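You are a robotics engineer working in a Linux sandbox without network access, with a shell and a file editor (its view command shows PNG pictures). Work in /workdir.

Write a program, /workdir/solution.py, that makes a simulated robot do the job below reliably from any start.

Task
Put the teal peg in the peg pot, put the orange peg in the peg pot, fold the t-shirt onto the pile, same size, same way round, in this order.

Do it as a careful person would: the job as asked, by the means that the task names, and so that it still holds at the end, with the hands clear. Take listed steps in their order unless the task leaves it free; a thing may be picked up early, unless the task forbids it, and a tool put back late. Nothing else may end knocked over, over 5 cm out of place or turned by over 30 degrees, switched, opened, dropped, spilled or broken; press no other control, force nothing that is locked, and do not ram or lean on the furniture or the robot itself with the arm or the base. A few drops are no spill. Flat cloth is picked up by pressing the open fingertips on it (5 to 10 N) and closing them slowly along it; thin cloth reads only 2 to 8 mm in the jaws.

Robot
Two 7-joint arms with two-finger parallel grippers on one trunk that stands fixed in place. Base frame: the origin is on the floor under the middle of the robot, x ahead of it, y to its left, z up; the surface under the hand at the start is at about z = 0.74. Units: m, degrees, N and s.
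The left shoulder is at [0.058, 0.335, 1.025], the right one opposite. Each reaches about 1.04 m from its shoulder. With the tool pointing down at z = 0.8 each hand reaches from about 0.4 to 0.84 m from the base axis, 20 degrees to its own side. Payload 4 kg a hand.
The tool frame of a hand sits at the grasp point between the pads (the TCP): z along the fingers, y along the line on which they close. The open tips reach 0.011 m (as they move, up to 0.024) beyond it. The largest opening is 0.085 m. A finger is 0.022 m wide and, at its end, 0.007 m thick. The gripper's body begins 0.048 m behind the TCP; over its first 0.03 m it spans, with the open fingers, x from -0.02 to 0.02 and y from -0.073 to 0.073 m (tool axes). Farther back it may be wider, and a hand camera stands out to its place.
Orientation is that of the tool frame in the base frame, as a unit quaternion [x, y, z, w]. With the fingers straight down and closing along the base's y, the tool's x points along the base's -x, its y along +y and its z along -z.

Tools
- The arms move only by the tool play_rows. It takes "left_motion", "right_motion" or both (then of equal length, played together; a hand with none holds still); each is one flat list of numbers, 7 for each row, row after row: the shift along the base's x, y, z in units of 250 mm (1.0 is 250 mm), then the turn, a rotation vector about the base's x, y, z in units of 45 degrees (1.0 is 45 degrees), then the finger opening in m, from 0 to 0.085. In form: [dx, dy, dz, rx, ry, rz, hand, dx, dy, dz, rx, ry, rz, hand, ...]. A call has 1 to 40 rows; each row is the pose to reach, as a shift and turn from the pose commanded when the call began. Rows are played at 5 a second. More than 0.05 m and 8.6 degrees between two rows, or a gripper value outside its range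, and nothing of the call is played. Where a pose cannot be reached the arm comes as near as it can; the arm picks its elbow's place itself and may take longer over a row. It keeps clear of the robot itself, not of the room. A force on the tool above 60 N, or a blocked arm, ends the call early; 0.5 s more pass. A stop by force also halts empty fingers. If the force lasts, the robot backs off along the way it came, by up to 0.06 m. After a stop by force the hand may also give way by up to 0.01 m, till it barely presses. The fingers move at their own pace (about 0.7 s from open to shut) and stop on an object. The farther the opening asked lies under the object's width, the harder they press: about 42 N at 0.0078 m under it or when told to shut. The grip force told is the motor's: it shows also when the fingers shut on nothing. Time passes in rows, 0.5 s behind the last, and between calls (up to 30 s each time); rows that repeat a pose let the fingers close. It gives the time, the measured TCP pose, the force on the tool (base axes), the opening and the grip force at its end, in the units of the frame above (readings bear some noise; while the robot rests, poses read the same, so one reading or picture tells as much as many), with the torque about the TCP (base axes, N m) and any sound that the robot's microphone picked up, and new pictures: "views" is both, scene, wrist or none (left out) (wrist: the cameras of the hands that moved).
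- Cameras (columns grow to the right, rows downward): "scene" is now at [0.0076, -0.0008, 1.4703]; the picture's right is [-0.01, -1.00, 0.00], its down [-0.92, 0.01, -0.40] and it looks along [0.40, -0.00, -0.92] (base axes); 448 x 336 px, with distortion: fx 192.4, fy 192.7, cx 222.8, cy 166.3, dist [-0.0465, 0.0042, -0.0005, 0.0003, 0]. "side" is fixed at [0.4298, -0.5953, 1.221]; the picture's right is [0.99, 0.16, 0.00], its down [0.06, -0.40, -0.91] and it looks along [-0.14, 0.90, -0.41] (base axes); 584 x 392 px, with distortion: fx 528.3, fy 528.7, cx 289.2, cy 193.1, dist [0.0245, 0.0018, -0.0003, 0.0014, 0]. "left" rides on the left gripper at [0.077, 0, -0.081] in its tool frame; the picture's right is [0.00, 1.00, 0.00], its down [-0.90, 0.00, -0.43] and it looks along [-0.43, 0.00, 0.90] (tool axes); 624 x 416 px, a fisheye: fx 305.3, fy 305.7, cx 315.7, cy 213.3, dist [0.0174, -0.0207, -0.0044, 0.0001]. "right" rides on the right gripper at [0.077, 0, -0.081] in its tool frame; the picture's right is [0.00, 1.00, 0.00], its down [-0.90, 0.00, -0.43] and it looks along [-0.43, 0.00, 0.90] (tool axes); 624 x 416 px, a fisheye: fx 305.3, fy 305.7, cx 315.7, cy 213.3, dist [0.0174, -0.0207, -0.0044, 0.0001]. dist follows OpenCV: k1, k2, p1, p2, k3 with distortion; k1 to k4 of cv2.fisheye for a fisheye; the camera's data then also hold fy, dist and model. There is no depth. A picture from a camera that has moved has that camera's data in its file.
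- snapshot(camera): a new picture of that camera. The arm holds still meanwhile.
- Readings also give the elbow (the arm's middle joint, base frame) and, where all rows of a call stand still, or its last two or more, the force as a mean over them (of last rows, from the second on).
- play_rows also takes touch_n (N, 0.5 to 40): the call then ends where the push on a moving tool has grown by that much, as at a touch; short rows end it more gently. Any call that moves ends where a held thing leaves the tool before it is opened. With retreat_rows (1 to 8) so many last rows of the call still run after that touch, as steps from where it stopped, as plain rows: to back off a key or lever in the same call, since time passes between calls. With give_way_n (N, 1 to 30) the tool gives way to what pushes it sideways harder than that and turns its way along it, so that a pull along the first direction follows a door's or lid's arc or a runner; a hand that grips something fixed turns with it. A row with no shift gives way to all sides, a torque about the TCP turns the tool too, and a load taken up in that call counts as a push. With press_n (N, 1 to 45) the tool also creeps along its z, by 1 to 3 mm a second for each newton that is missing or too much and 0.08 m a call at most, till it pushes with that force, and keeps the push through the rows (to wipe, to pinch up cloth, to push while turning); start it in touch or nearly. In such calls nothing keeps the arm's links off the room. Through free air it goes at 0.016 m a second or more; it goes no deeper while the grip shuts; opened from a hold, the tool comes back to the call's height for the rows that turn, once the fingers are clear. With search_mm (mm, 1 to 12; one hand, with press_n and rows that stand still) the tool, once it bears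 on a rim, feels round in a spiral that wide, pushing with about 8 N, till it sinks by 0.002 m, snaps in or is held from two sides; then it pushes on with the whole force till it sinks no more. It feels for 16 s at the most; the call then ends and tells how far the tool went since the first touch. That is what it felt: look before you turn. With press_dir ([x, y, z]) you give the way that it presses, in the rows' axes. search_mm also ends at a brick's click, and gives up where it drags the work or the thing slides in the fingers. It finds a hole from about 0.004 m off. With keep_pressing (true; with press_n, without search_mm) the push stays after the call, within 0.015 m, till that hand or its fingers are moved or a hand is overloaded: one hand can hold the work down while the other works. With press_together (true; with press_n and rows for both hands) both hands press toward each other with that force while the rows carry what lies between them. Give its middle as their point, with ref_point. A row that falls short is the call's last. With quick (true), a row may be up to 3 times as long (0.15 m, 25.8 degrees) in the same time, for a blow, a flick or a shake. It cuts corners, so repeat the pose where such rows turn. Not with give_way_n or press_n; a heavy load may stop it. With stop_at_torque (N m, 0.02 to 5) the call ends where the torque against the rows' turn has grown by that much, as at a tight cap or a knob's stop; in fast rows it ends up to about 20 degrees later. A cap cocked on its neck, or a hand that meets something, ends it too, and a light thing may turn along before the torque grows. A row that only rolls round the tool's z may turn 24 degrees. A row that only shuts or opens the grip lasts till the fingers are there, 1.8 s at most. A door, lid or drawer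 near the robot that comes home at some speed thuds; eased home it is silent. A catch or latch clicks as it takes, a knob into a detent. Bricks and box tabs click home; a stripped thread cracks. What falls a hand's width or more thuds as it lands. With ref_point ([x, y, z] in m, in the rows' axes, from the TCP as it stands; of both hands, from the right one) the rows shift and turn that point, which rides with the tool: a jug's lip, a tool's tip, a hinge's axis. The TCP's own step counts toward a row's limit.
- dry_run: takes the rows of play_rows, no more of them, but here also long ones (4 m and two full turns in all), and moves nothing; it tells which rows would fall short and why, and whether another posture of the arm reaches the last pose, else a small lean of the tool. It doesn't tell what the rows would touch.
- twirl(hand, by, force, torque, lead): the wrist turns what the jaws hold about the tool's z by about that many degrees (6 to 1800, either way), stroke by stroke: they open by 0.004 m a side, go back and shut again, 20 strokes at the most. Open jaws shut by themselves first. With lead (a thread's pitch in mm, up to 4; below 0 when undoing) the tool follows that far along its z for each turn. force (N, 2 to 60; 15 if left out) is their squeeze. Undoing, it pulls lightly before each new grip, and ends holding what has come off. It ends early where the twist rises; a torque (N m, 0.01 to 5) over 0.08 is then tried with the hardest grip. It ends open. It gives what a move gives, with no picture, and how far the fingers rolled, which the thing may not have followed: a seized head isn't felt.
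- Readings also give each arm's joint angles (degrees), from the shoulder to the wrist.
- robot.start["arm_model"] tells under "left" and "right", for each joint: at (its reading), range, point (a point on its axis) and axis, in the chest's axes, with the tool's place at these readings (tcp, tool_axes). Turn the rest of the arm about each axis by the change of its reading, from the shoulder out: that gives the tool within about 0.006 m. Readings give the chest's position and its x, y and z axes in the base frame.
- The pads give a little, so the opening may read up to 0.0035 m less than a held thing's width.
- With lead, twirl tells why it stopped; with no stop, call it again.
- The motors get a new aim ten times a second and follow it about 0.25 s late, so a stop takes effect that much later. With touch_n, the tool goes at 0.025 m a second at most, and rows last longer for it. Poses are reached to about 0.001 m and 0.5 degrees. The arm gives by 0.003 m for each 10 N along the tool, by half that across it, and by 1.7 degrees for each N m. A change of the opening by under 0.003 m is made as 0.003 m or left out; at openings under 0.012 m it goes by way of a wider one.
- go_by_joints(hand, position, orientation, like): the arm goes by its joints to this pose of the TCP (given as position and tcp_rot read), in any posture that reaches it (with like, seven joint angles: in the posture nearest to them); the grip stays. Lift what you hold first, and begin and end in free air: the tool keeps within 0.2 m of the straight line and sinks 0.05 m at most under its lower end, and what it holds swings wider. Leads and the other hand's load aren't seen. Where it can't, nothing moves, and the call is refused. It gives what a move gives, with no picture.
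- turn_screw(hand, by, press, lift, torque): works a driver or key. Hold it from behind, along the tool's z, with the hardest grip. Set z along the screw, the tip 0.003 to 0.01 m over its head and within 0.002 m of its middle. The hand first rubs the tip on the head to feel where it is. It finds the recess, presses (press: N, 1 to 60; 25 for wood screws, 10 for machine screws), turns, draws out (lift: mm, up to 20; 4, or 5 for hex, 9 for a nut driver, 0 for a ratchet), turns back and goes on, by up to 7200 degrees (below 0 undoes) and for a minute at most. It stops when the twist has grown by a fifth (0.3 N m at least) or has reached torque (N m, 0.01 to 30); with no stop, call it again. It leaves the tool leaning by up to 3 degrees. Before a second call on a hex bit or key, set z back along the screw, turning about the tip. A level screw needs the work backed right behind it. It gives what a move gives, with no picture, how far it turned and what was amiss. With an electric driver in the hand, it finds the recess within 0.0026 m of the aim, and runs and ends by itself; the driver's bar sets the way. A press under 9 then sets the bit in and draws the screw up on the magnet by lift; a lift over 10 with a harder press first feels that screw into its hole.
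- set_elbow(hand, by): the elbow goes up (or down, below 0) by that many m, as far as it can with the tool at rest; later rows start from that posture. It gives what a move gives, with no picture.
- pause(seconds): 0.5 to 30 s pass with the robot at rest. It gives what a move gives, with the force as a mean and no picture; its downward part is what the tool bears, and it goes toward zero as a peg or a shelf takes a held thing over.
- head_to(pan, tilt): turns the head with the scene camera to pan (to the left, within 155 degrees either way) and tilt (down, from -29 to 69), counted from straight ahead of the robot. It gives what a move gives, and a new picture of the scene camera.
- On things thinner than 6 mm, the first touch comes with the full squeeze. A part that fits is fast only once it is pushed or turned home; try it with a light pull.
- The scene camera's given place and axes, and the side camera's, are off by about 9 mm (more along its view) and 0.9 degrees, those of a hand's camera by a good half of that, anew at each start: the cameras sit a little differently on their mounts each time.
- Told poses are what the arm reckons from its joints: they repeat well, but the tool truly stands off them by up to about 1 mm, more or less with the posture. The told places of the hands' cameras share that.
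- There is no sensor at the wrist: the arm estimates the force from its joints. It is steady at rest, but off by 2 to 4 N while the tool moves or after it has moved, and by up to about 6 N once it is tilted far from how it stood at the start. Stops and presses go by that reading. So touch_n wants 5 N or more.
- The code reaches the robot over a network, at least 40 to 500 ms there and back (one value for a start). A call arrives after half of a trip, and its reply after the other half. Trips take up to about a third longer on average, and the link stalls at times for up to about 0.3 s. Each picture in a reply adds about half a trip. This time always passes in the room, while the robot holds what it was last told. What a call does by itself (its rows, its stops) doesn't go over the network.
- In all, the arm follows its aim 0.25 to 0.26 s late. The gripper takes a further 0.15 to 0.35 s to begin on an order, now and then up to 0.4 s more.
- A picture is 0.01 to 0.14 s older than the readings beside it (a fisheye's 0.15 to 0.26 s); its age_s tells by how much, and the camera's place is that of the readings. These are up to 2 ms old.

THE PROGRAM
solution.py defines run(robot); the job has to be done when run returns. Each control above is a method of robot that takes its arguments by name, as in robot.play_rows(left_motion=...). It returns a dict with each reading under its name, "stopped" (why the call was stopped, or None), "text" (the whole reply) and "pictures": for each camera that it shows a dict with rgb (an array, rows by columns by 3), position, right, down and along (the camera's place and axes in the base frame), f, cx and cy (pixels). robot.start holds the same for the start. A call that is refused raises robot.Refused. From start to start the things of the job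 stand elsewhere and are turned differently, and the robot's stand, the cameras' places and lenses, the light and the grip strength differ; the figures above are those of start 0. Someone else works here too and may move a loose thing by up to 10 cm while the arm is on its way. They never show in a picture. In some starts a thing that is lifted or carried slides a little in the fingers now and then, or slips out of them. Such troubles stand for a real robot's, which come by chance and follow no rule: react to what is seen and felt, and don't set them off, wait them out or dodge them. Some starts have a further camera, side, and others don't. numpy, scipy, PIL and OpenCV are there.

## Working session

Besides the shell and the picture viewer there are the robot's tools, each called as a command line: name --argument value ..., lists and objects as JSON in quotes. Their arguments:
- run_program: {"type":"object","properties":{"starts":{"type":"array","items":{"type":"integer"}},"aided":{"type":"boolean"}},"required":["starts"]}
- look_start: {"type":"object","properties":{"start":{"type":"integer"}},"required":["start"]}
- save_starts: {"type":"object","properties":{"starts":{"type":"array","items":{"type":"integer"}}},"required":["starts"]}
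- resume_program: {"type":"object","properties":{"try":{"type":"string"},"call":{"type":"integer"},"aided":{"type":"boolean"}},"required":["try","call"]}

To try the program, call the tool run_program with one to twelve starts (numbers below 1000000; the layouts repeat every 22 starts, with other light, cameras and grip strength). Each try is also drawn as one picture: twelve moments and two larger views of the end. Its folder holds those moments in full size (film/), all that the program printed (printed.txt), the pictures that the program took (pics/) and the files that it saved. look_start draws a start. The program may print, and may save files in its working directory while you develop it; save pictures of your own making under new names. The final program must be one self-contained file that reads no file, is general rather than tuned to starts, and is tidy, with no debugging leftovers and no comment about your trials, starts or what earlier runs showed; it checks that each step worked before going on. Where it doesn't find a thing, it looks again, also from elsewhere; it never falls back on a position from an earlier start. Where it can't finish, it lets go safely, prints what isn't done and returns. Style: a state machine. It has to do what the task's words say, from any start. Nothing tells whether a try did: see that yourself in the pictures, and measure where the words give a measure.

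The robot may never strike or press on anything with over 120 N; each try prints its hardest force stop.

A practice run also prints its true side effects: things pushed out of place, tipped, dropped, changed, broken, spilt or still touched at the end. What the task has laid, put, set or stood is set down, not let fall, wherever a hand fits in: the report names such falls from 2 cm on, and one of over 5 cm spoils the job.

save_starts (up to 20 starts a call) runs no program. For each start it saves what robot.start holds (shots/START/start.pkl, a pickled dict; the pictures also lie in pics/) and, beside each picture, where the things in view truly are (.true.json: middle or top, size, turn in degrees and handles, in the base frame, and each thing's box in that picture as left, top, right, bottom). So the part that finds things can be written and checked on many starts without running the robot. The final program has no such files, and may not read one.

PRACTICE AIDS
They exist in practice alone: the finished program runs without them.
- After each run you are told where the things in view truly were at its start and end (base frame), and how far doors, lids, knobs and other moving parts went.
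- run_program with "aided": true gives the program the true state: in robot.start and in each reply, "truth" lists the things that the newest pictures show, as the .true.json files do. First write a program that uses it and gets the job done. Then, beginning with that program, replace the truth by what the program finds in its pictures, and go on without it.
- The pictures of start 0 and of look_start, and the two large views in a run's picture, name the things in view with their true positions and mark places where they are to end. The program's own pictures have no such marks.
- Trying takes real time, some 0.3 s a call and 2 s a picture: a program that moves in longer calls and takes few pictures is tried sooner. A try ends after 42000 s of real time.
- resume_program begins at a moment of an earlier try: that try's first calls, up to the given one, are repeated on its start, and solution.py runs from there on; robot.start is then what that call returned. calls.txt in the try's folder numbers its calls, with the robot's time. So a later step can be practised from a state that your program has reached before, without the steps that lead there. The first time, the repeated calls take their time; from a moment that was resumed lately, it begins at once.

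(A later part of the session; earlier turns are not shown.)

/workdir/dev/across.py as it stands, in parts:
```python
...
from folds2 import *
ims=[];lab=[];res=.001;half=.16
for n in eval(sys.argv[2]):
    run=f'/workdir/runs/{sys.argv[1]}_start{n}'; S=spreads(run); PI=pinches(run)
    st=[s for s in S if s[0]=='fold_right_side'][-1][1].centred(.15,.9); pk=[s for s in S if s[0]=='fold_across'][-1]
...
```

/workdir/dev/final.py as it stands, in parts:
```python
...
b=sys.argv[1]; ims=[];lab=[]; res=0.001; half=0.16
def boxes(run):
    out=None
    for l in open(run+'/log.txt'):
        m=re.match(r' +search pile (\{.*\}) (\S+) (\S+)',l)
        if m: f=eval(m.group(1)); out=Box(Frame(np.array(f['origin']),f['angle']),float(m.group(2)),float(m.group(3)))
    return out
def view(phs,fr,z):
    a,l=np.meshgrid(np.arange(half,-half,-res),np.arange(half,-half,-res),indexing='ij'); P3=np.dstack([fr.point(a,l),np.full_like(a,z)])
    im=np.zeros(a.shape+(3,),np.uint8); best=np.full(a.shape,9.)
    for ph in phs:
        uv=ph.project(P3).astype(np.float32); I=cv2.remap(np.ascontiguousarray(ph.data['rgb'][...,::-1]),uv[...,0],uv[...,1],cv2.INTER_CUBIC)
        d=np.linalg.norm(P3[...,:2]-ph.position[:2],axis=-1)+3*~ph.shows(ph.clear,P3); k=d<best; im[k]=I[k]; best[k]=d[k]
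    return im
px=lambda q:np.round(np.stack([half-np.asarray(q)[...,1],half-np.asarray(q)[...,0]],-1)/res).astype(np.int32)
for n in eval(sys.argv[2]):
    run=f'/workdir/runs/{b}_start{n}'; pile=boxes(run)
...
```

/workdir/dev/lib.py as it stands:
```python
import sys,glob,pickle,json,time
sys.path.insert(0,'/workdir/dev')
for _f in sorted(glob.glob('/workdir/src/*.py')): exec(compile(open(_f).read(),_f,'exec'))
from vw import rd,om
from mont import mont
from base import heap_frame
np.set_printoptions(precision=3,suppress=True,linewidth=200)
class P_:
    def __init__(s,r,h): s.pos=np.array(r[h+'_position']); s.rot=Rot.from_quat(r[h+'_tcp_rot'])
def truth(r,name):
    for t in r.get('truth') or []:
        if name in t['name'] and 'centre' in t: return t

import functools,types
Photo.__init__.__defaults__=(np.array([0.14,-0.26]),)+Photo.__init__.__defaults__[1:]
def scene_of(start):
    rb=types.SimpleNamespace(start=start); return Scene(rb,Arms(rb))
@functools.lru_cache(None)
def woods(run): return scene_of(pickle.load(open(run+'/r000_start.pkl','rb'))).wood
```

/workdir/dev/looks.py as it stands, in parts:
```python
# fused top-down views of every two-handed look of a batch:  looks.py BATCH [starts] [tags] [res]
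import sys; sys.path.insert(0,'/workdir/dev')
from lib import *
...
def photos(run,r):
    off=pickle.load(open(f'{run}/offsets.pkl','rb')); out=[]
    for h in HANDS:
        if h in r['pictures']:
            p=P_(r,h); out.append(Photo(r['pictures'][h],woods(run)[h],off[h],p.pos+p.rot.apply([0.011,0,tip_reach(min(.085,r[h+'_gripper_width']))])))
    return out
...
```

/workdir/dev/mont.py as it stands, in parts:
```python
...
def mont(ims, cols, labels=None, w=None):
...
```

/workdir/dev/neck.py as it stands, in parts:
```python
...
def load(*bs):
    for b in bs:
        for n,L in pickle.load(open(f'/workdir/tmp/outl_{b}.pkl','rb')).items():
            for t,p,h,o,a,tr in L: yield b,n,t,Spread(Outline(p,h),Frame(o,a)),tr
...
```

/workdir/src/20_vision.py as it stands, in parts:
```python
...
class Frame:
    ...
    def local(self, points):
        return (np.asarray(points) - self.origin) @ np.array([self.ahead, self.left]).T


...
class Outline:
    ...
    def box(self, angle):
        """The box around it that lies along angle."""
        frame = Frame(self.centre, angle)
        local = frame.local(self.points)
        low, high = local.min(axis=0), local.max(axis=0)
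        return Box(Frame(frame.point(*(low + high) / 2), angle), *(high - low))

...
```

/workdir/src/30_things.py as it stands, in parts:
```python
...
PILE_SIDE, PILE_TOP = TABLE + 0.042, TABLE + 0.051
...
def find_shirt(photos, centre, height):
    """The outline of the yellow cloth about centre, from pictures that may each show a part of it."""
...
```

View /workdir/tmp/a.png

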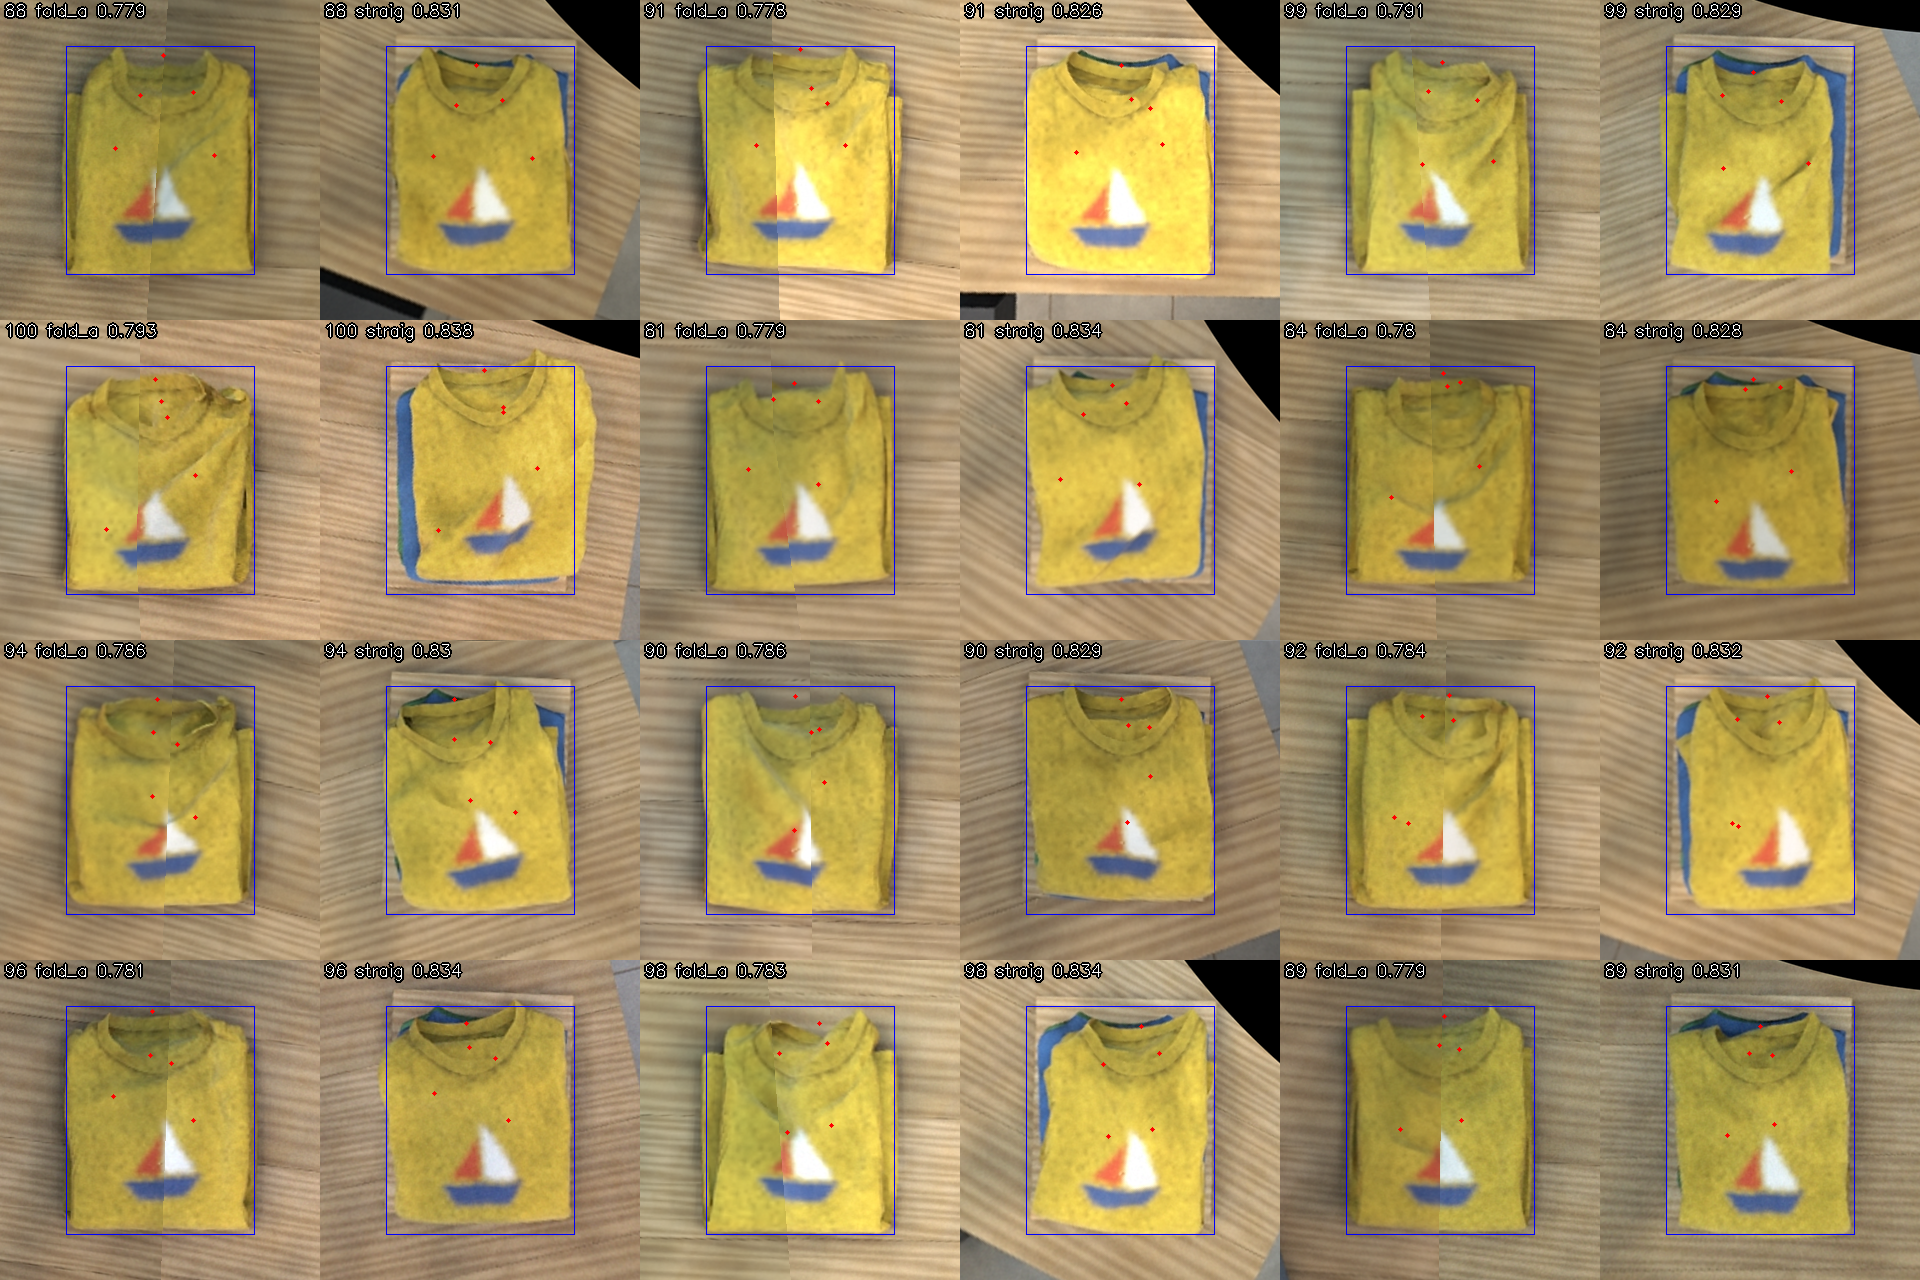

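```bash
cd /workdir; cat > dev/nudge.py <<'E'
import sys; sys.path.insert(0,'/workdir/dev')
from looks import *
import re
src=open('/workdir/dev/final.py').read(); exec(src[src.index('def boxes'):src.index('for n in eval')].replace('def boxes','res=.001;half=.16\ndef boxes'))
ims=[];lab=[]
for n in eval(sys.argv[2]):
    run=f'/workdir/runs/{sys.argv[1]}_start{n}'; pile=boxes(run)
    for f in sorted(glob.glob(f'{run}/r*_straighten.pkl')+glob.glob(f'{run}/r*_nudge.pkl')):
        r=pickle.load(open(f,'rb'))
        if 'right' not in r['pictures']: continue
        phs=photos(run,r); o=find_shirt(phs,pile.centre,PILE_TOP+.012); b=o.box(pile.frame.angle); t=truth(r,'yellow')
        print(n,os.path.basename(f)[:10],'size',np.round([b.length,b.width],3),'off',pile.frame.local(b.centre).round(3),'fill',round(o.area/b.length/b.width,2),'top',t and t['top_z'],'true',t and pile.frame.local(np.array(t['corners'])[:,:2]).round(3).tolist(),t and t.get('size'))
        im=view(phs,pile.frame,.803); cv2.polylines(im,[px(np.array([[1,1],[1,-1],[-1,-1],[-1,1]])*[.1145,.0945])],True,(255,0,0),1); ims.append(im); lab.append(f'{n} {os.path.basename(f)[:10]}')
cv2.imwrite('/workdir/tmp/a.png',mont(ims,int(sys.argv[3]),lab))
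E
python dev/nudge.py 016 "[99,94,90,92,96,98,89]" 4;  python dev/nudge.py 016 "[91,81,84,100]" 4; python dev/shrink.py 016 | cut -c1-200; grep -h -A3 SHIFT runs/016_start{91,81,84,100}/log.txt | grep -v TRUE | cut -c1-150 | grep -E "SHIFT|n[5-9] t.* w0.00"; grep -h "PINCH.*\(nudge\|straighten\)" runs/016_start*/log.txt
```

```text
99 r115_strai size [0.221 0.172] off [-0.009  0.014] fill 0.86 top 0.829 true [[-0.11, -0.066], [0.09, -0.057], [0.064, 0.104], [-0.099, 0.085]] None
94 r106_strai size [0.229 0.188] off [0.004 0.003] fill 0.82 top 0.83 true [[-0.089, -0.09], [0.11, -0.047], [0.08, 0.094], [-0.102, 0.069]] None
90 r105_strai size [0.215 0.193] off [0.008 0.001] fill 0.88 top 0.829 true [[-0.092, -0.098], [0.097, -0.076], [0.096, 0.093], [-0.093, 0.075]] None
92 r104_strai size [0.231 0.179] off [ 0.006 -0.007] fill 0.81 top 0.832 true [[-0.096, 0.069], [-0.096, -0.092], [0.119, -0.056], [0.101, 0.058]] None
96 r105_strai size [0.221 0.193] off [0.008 0.006] fill 0.84 top 0.834 true [[-0.097, -0.089], [0.098, -0.083], [0.071, 0.093], [-0.102, 0.074]] None
98 r112_strai size [0.225 0.183] off [-0.002 -0.004] fill 0.8 top 0.834 true [[-0.097, 0.087], [-0.113, -0.077], [0.111, -0.071], [0.088, 0.057]] None
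89 r113_strai size [0.225 0.183] off [-0.005  0.001] fill 0.84 top 0.831 true [[-0.096, 0.078], [-0.11, -0.086], [0.111, -0.053], [0.086, 0.092]] None
91 r106_strai size [0.225 0.191] off [-0.005  0.   ] fill 0.87 top 0.826 true [[-0.093, 0.085], [-0.111, -0.09], [0.096, -0.076], [0.093, 0.084]] None
91 r113_nudge size [0.233 0.197] off [-0.007  0.019] fill 0.86 top 0.823 true [[-0.117, -0.069], [0.094, -0.06], [0.092, 0.101], [-0.1, 0.106]] None
81 r110_strai size [0.231 0.179] off [0.009 0.007] fill 0.82 top 0.834 true [[-0.105, 0.081], [-0.101, -0.073], [0.103, -0.068], [0.085, 0.094]] None
81 r117_nudge size [0.234 0.174] off [-0.002  0.007] fill 0.84 top 0.831 true [[-0.122, 0.079], [-0.107, -0.072], [0.095, -0.069], [0.082, 0.091]] None
84 r106_strai size [0.21 0.18] off [-0.003  0.003] fill 0.78 top 0.828 true [[-0.092, -0.087], [0.097, -0.065], [0.088, 0.092], [-0.095, 0.074]] None
84 r113_nudge size [0.213 0.18 ] off [-0.002 -0.011] fill 0.88 top 0.829 true [[-0.086, -0.102], [0.092, -0.088], [0.09, 0.084], [-0.1, 0.062]] None
100 r107_strai size [0.229 0.185] off [ 0.016 -0.024] fill 0.86 top 0.838 true [[-0.095, 0.063], [-0.09, -0.096], [0.109, -0.099], [0.11, 0.047]] None
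100 r114_strai size [0.23  0.189] off [0.014 0.011] fill 0.87 top 0.83 true [[-0.1, 0.087], [-0.09, -0.078], [0.111, -0.063], [0.094, 0.098]] None
016_start100 s None k None [['0.048', '30', 'left']] table hem [186, 170] neck 208 | pile hem [171, 166] neck 208 | d [-15, -4, -1] fold end -98 top 0.793 0.838
016_start81 s None k None [['0.016', '20', 'left']] table hem [189, 187] neck 205 | pile hem [164, 175] neck 193 | d [-25, -12, -12] fold end -98 top 0.779 0.834
016_start84 s None k None [['0.0', '20', 'left']] table hem [198, 203] neck 211 | pile hem [197, 199] neck 206 | d [-2, -4, -4] fold end -106 top 0.78 0.828
016_start89 s None k None [['0.0', '20', 'left']] table hem [185, 182] neck 215 | pile hem [182, 181] neck 210 | d [-2, -1, -5] fold end -116 top 0.779 0.831
016_start90 s None k None [['0.0', '0', 'left']] table hem [179, 182] neck 215 | pile hem [174, 172] neck 200 | d [-5, -10, -15] fold end -99 top 0.786 0.829
016_start91 s None k None [['0.0', '30', 'left']] table hem [180, 165] neck 219 | pile hem [174, 165] neck 208 | d [-6, 0, -11] fold end -113 top 0.778 0.826
016_start92 s None k None [['0.0', '0', 'left']] table hem [194, 189] neck 215 | pile hem [188, 185] neck 212 | d [-6, -4, -3] fold end -107 top 0.784 0.832
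016_start94 s None k None [['0.0', '20', 'left']] table hem [174, 164] neck 207 | pile hem [169, 166] neck 208 | d [-5, 2, 1] fold end -108 top 0.786 0.83
016_start96 s None k None [['0.0', '0', 'left']] table hem [175, 167] neck 219 | pile hem [175, 164] neck 199 | d [0, -3, -20] fold end -102 top 0.781 0.834
016_start98 s None k None [['0.0', '0', 'left']] table hem [177, 187] neck 208 | pile hem [168, 179] neck 206 | d [-9, -8, -1] fold end -112 top 0.783 0.834
016_start99 s None k None [['0.036', '30', 'left']] table hem [182, 172] neck 211 | pile hem [181, 174] neck 204 | d [-2, 2, -7] fold end -115 top 0.791 0.829
    SHIFT [-0.0004, 0.02]
109 [+4611] nudge pinch<pinch play_rows n8 t307.1  | r [0.341, -0.55, 0.818] F[-1.2, 6.4, 17.3] w0.0073 j[3, 29, 31, 134, 28, 11, -2]
    SHIFT [-0.0174, -0.0098]
113 [+5122] nudge pinch<pinch play_rows n8 t328.6  | r [0.566, -0.608, 0.818] F[-6.4, 0.5, 8.4] w0.0075 j[-42, 45, -4, 89, -27, 41, -1]
    SHIFT [-0.004, -0.0196]
109 [+4546] nudge pinch<pinch play_rows n8 t291.8  | r [0.41, -0.607, 0.819] F[2.1, -4.5, 12.9] w0.0073 j[-59, 44, -14, 92, -10, 57, 42]
    SHIFT [-0.0032, 0.0234]
110 [+4946] straighten pinch<pinch play_rows n8 t306.4  | r [0.794, -0.481, 0.821] F[-1.3, 4.3, 8.2] w0.0086 j[-7, 66, -10, 42, 33, 64, -1]
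    PINCH {'tag': 'straighten', 'call': 108, 'hands': {'right': ([0.7919, -0.4676, 0.7956], 187.7, 0.05, 0.0086)}}
    PINCH {'tag': 'nudge', 'call': 111, 'hands': {'right': ([0.5532, -0.6138, 0.7945], 119.5, 0.05, 0.0075)}}
    PINCH {'tag': 'nudge', 'call': 107, 'hands': {'right': ([0.4064, -0.6191, 0.7945], 168.4, 0.05, 0.0073)}}
    PINCH {'tag': 'nudge', 'call': 107, 'hands': {'right': ([0.3389, -0.5356, 0.7945], 181.1, 0.05, 0.0073)}}
```

View /workdir/tmp/a.png

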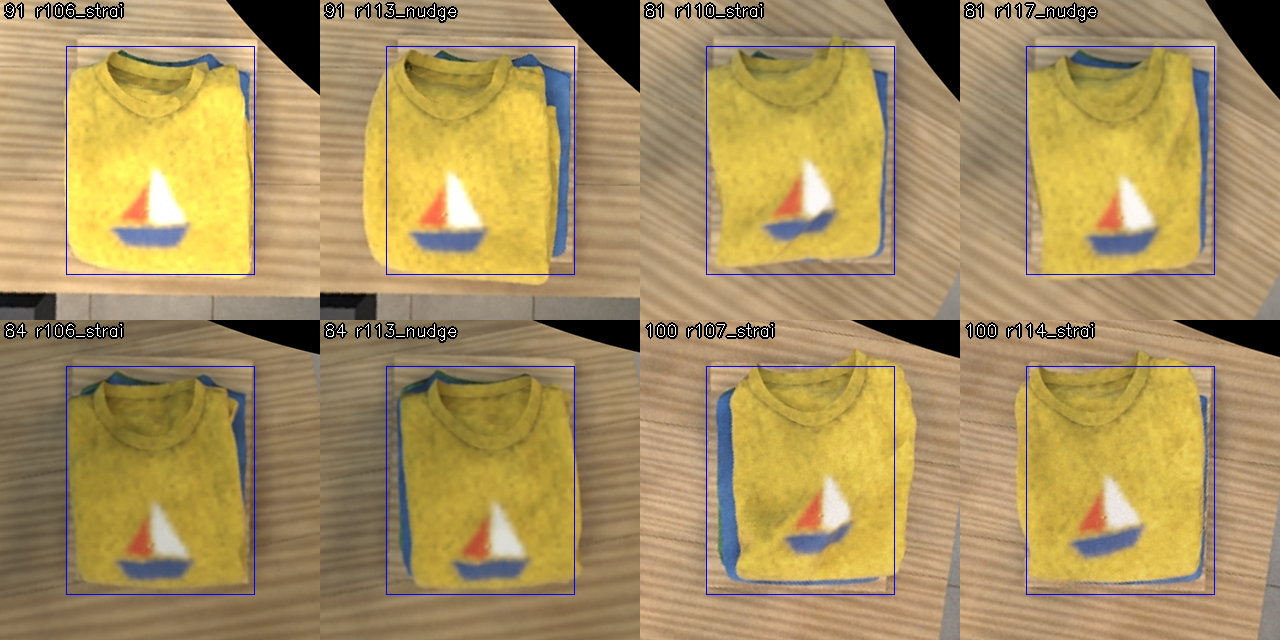

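```bash
cd /workdir; cat dev/hmap.py dev/sides.py; ls runs/016_start90/film | tr '\n' ' '; for n in 99 98 89; do grep -E "^==" runs/016_start$n/log.txt | head -5 | tr '\n' ' '; grep "search teal\|search orange" runs/016_start$n/log.txt; done
```

```text
# stereo height maps of two-handed looks: hmap.py BATCH [starts] tags
import sys; sys.path.insert(0,'/workdir/dev')
from looks import *
def hmap(phs,c,half=0.16,res=0.0012,z0=0.735,z1=0.80,sig=5):
    xs=np.arange(c[0]+half,c[0]-half,-res);ys=np.arange(c[1]+half,c[1]-half,-res); X,Y=np.meshgrid(xs,ys,indexing='ij')
    G=[np.log(ph.data['rgb'][...,:2].astype(np.float32).mean(-1)+10) for ph in phs]
    G=[cv2.GaussianBlur(g,(0,0),0.9)-cv2.GaussianBlur(g,(0,0),4) for g in G]
    zs=np.arange(z0,z1,0.001); best=None
    blur=lambda a:cv2.GaussianBlur(a,(0,0),sig)
    cands=[]
    for dx in (-.004,-.003,-.002,-.001,0,.001,.002,.003,.004):
        S=[]
        for z in zs:
            P3=np.dstack([X,Y,np.full_like(X,z)]); a=phs[0].sample(G[0],P3); b=phs[1].sample(G[1],P3+[dx,0,0])
            S.append(blur(a*b)/np.sqrt(blur(a*a)*blur(b*b)+1e-12))
        S=np.array(S); cands.append((S.max(0).mean(),dx,S))
    q,dx,S=max(cands,key=lambda t:t[0]); S=ndimage.gaussian_filter(S,(1,2,2))
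    H=zs[S.argmax(0)]; return ndimage.median_filter(H,7),S.max(0),dx,(X,Y)
if __name__=='__main__':
    b=sys.argv[1]; ims=[];lab=[]; half=float(os.environ.get('HALF',.16))
    for n in eval(sys.argv[2]):
        run=f'/workdir/runs/{b}_start{n}'
        for tag in sys.argv[3].split(','):
            for f in sorted(glob.glob(f'{run}/r*_{tag}*.pkl'))[::-1]:
                r=pickle.load(open(f,'rb'))
                if not('left' in r['pictures'] and 'right' in r['pictures']): continue
                phs=photos(run,r); s=truth(r,'yellow'); c=np.array(s['centre'][:2])
                H,Q,dx,(X,Y)=hmap(phs,c,half); P3=np.dstack([X,Y,H])
                im=phs[0].sample(phs[0].data['rgb'][...,::-1],P3).astype(np.uint8)
                col=cv2.applyColorMap(np.clip((H-0.74)/0.05*255,0,255).astype(np.uint8),cv2.COLORMAP_TURBO); col[Q<0.25]//=3
                ims+=[im,col]; lab+=[f'{n} {tag[:12]}',f"top {s['top_z']} dx {dx}"]; break
    cv2.imwrite('/workdir/tmp/a.png',mont(ims,int(sys.argv[4]),lab))
# side snapshots: sides.py BATCH [starts] tag cols w  [crop x0,y0,x1,y1]
import sys; sys.path.insert(0,'/workdir/dev')
from lib import *
b=sys.argv[1]; ims=[];lab=[]
for n in eval(sys.argv[2]):
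    for f in sorted(glob.glob(f'/workdir/runs/{b}_start{n}/r*_{sys.argv[3]}*.pkl')):
        r=pickle.load(open(f,'rb'))
        if 'side' in r['pictures'] and 'start' not in f.split('/')[-1]:
            im=np.ascontiguousarray(r['pictures']['side']['rgb'][...,::-1])
            if len(sys.argv)>6: x0,y0,x1,y1=eval(sys.argv[6]); im=im[y0:y1,x0:x1]
            ims.append(im); lab.append(f"{n} {f.split('/')[-1][1:-4]}")
cv2.imwrite('/workdir/tmp/a.png',mont(ims,int(sys.argv[4]),lab,int(sys.argv[5])))
00_0s.png 01_19s.png 02_38s.png 03_57s.png 04_78s.png 05_101s.png 06_114s.png 07_142s.png 08_173s.png 09_208s.png 10_253s.png 11_294s.png == survey == put_teal_peg == put_orange_peg == put_orange_peg == spread_by_cuffs     search teal {'origin': [0.3174, -0.0099], 'angle': 2.4} 0.075 0.023
    search orange {'origin': [0.4462, 0.0304], 'angle': 63.7} 0.076 0.024
    search orange {'origin': [0.3894, -0.003], 'angle': 39.7} 0.078 0.026
== survey == put_teal_peg == put_orange_peg == put_orange_peg == spread_by_cuffs     search teal {'origin': [0.471, 0.1656], 'angle': 83.5} 0.075 0.024
    search orange {'origin': [0.5993, 0.1589], 'angle': -3.1} 0.074 0.021
    search orange {'origin': [0.6216, 0.2238], 'angle': -38.1} 0.076 0.023
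== survey == put_teal_peg == put_orange_peg == put_orange_peg == spread_by_cuffs     search teal {'origin': [0.3976, 0.0877], 'angle': 28.3} 0.075 0.022
    search orange {'origin': [0.3738, 0.2556], 'angle': -48.1} 0.076 0.024
    search orange {'origin': [0.4557, 0.2833], 'angle': -44.1} 0.077 0.024
```

```bash
cd /workdir; python - <<'E'
import cv2,glob
print([ (f.split('/')[-1],cv2.imread(f).shape) for f in glob.glob('runs/016_start90/film/*')][:2], cv2.imread('runs/016_start90/film.png').shape)
E
python dev/sides.py 016 "[90,92,94,89,96,98]" stack 4 480
```

```text
[('08_173s.png', (400, 640, 3)), ('11_294s.png', (400, 640, 3))] (1000, 1280, 3)
```

View /workdir/tmp/a.png

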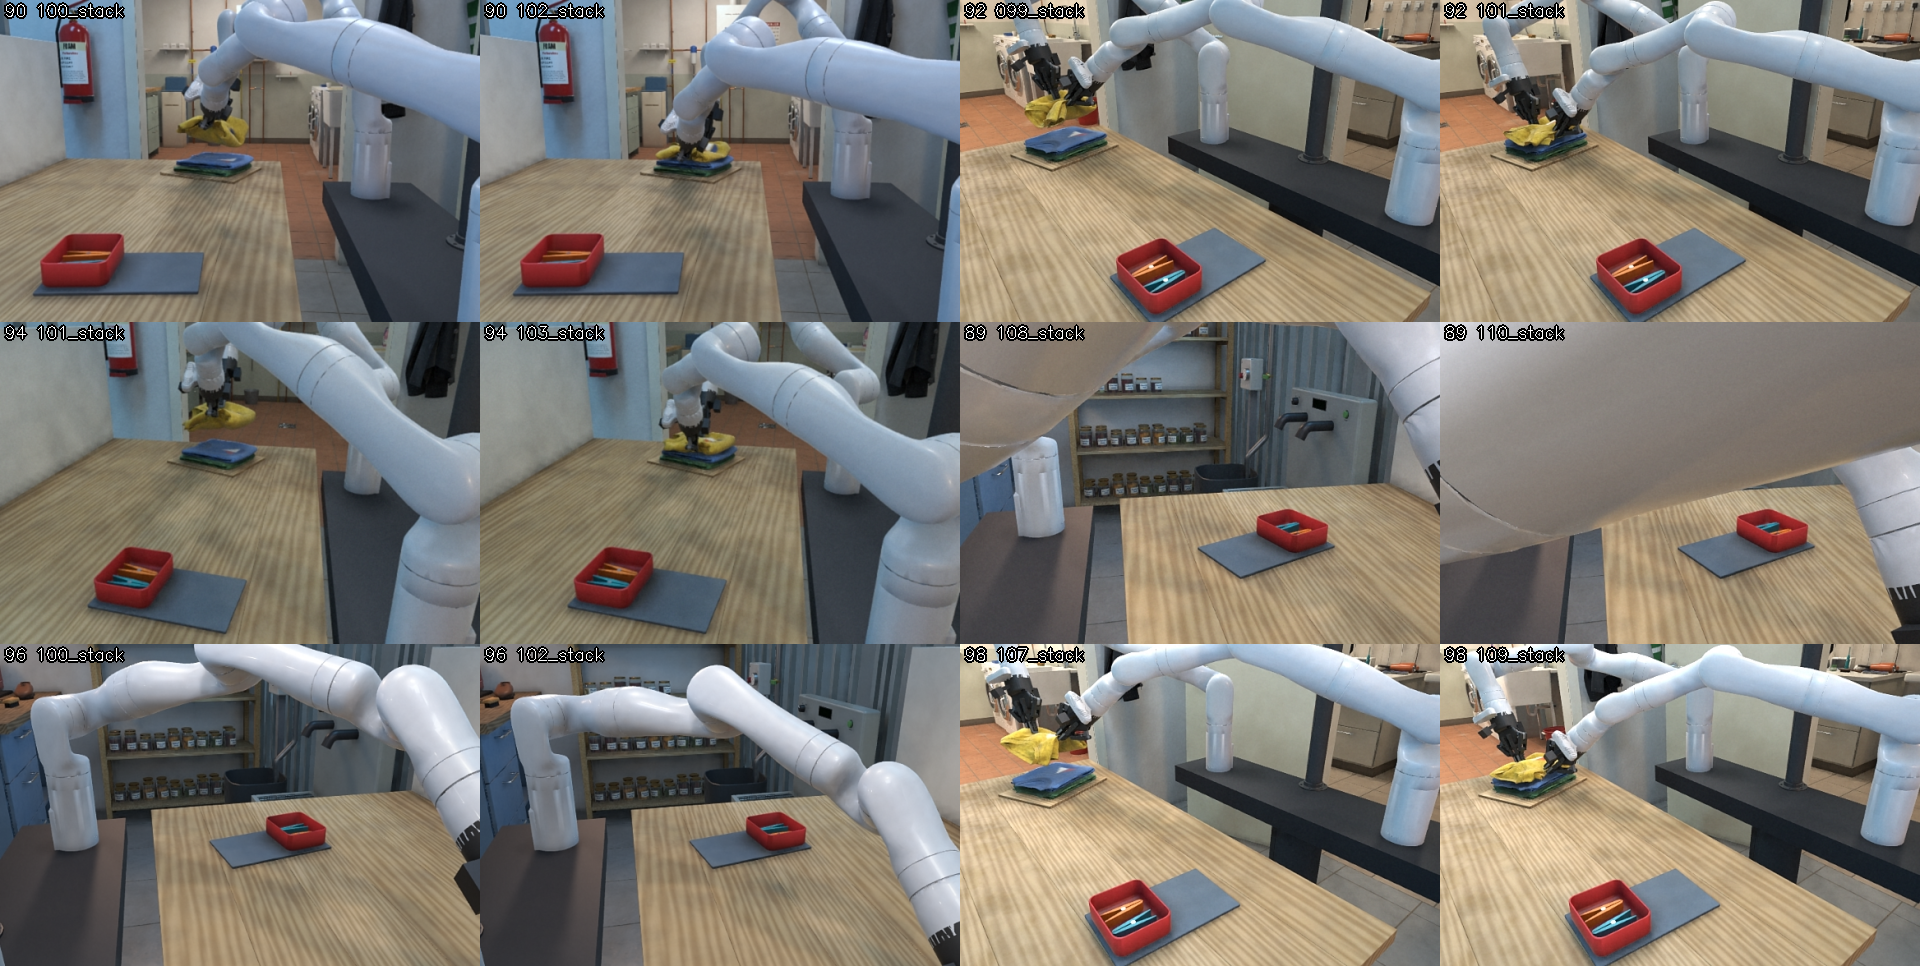

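View /workdir/runs/016_start92/film.png

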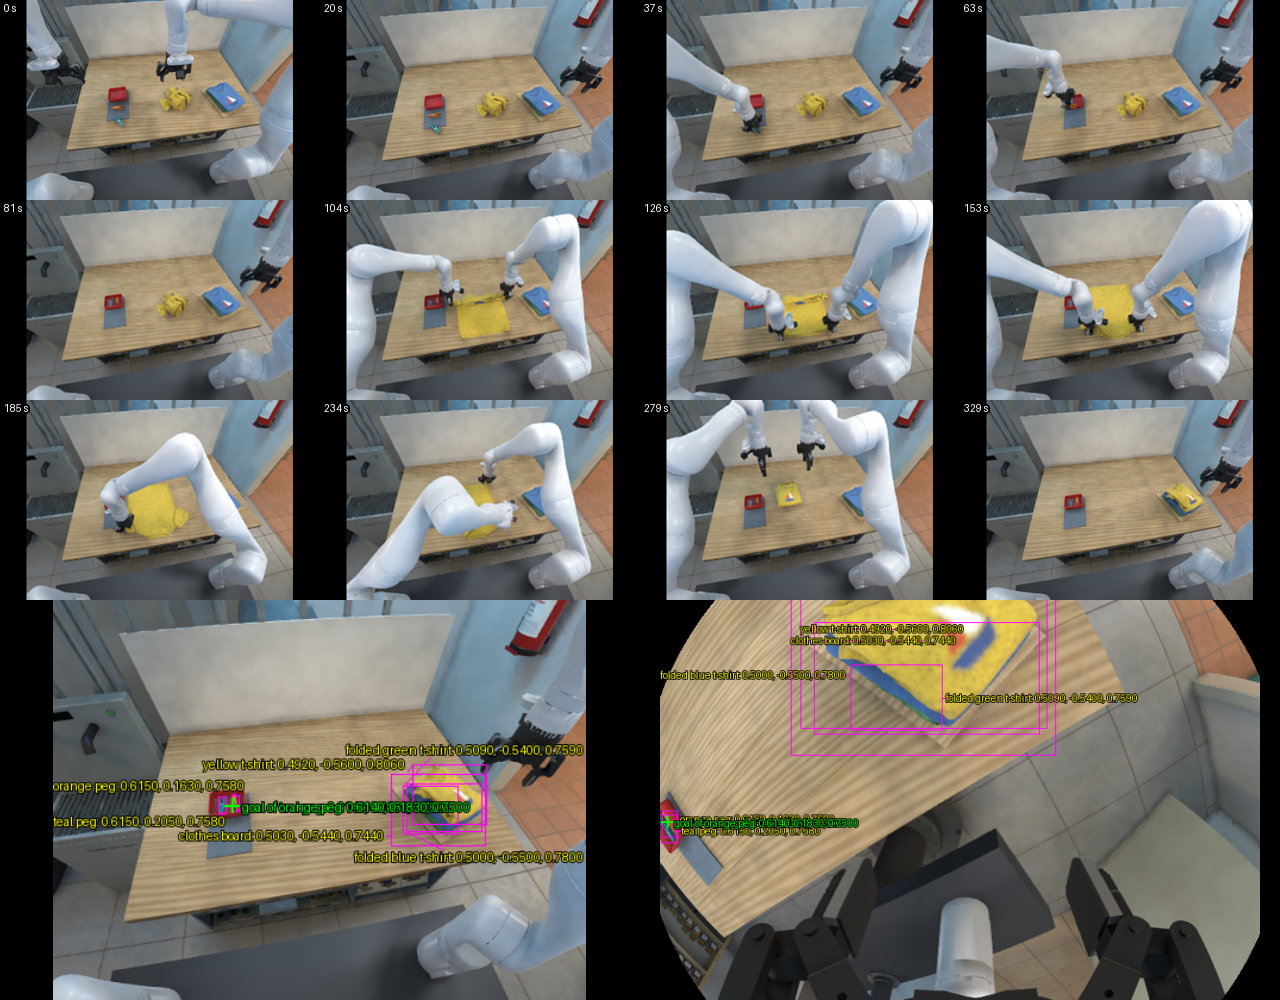

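```bash
cd /workdir; python dev/hmap.py 016 "[88,91,99,100,81,84,94,90,92,96,98,89]" fold_across 6
```

```text
(no output)
```

View /workdir/tmp/a.png

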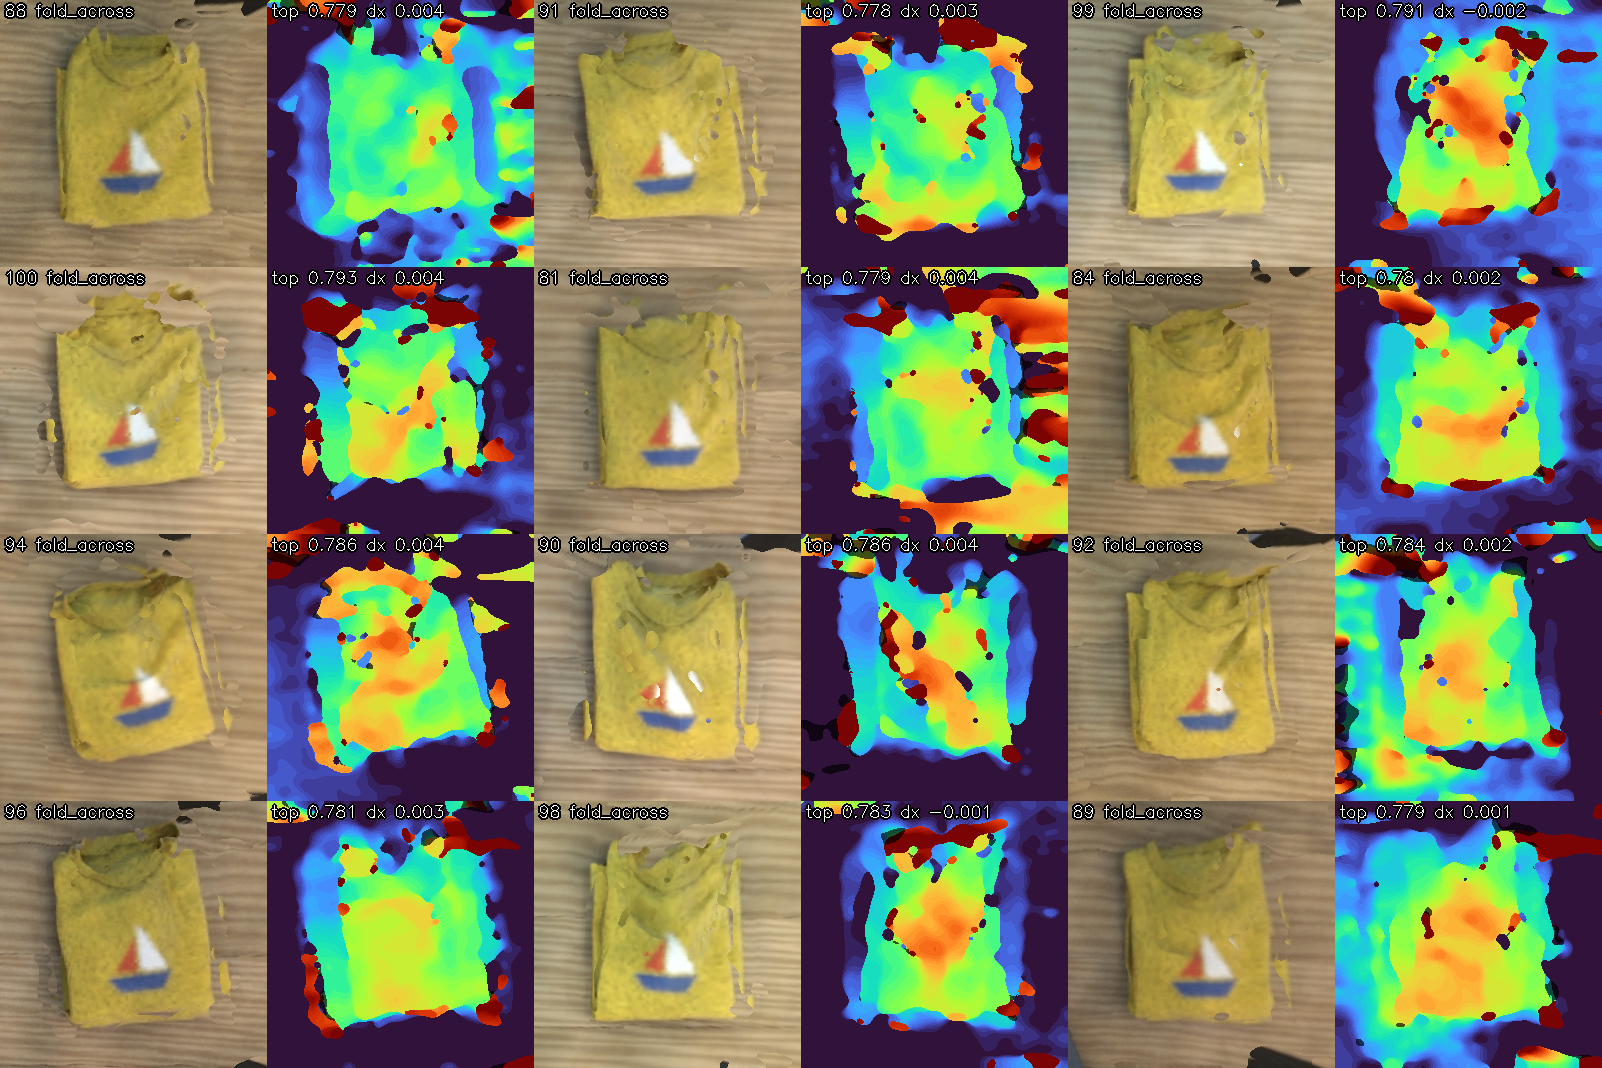

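```bash
cd /workdir; HALF=0.25 python dev/looks.py 016 "[88,91,99,100,81,84,94,90,92,96,98,89]" smooth_out,fold_right_side 0.0017 6 1; python dev/folds2.py 016 | cut -c1-170
```

```text
016_start100 neck 0 body [162, 161] slide1 [-3, -8, -8] slide2 [-2, -15, -30]
      [89, 88, 85, 73, 61] hem 153 > -8 cuff 183 > 17 [([110, 174], 3.9), ([406, 151], 3.1)]
      [92, 87, 80, 71, 63] hem 160 > -20 cuff 161 > 12 [([111, 174], 3.5), ([392, 162], 2.3)]
/016_start81 neck 1 body [164, 162] slide1 [8, 7, 11] slide2 [4, 9, 9]
      [89, 85, 85, 87, 87] hem 164 > 26 cuff 197 > -12 [([117, 204], 2.9), ([413, 151], 2.9)]
      [78, 84, 83, 85, 84] hem 144 > 33 cuff 229 > -58 [([109, 221], 2.3), ([420, 141], 4.7)]
/016_start84 neck -9 body [157, 158] slide1 [6, 4, 7] slide2 [1, -3, -12]
      [83, 82, 83, 81, 74] hem 154 > -10 cuff 218 > -41 [([99, 209], 2.3), ([404, 146], 2.6)]
      [79, 81, 77, 76, 76] hem 144 > 7 cuff 219 > -42 [([129, 211], 2.6), ([408, 140], 2.6)]
/016_start88 x
/016_start89 neck -1 body [159, 157] slide1 [3, 3, 5] slide2 [0, -4, -13]
      [94, 90, 89, 91, 89] hem 158 > 9 cuff 203 > -21 [([122, 202], 4.4), ([408, 149], 2.1)]
      [78, 79, 74, 68, 55] hem 136 > -5 cuff 201 > -35 [([128, 203], 2.9), ([407, 138], 3.1)]
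/016_start90 neck -4 body [161, 159] slide1 [2, 3, 6] slide2 [-1, 2, -2]
      [87, 87, 86, 85, 80] hem 158 > 13 cuff 206 > -30 [([104, 194], 2.0), ([400, 149], 2.5)]
      [81, 82, 85, 81, 77] hem 138 > 9 cuff 179 > -15 [([131, 194], 2.8), ([417, 138], 2.5)]
/016_start91 neck 2 body [160, 157] slide1 [-1, -7, -6] slide2 [0, -6, -19]
      [97, 93, 86, 76, 63] hem 147 > -10 cuff 229 > -43 [([99, 224], 2.0), ([402, 148], 2.9)]
      [88, 89, 89, 84, 74] hem 153 > 4 cuff 226 > -33 [([117, 210], 2.9), ([397, 154], 4.4)]
/016_start92 neck -5 body [161, 163] slide1 [0, 5, 9] slide2 [0, -3, -10]
      [77, 83, 89, 85, 80] hem 154 > 19 cuff 176 > 41 [([83, 166], 2.4), ([413, 148], 3.2)]
      [78, 79, 80, 77, 74] hem 145 > 1 cuff 228 > -55 [([113, 220], 2.8), ([414, 141], 3.6)]
/016_start94 neck 5 body [158, 158] slide1 [2, 0, 2] slide2 [2, 1, 0]
      [89, 84, 84, 85, 77] hem 158 > 13 cuff 202 > -30 [([123, 208], 2.4), ([392, 149], 2.8)]
      [81, 84, 83, 82, 79] hem 134 > 5 cuff 182 > -14 [([115, 196], 2.8), ([401, 145], 3.6)]
/016_start96 neck 7 body [162, 161] slide1 [-2, 0, 2] slide2 [3, -9, -28]
      [100, 94, 89, 82, 68] hem 160 > 8 cuff 233 > -27 [([104, 222], 2.7), ([401, 150], 2.7)]
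      [79, 85, 82, 75, 65] hem 153 > -12 cuff 225 > -46 [([100, 216], 2.7), ([399, 150], 2.7)]
/016_start98 neck -2 body [165, 165] slide1 [1, 6, 10] slide2 [3, 8, 7]
      [83, 85, 89, 90, 87] hem 162 > 26 cuff 208 > -41 [([105, 199], 2.4), ([412, 154], 2.7)]
      [76, 83, 86, 91, 97] hem 132 > 48 cuff 235 > -28 [([99, 209], 1.9), ([411, 140], 3.2)]
/016_start99 neck 0 body [161, 161] slide1 [12, 5, 7] slide2 [8, 9, 4]
      [84, 85, 84, 82, 75] hem 154 > 24 cuff 238 > -65 [([103, 223], 2.3), ([415, 150], 3.9)]
      [75, 80, 80, 81, 78] hem 137 > 35 cuff 234 > -50 [([106, 217], 2.1), ([404, 141], 3.6)]
```

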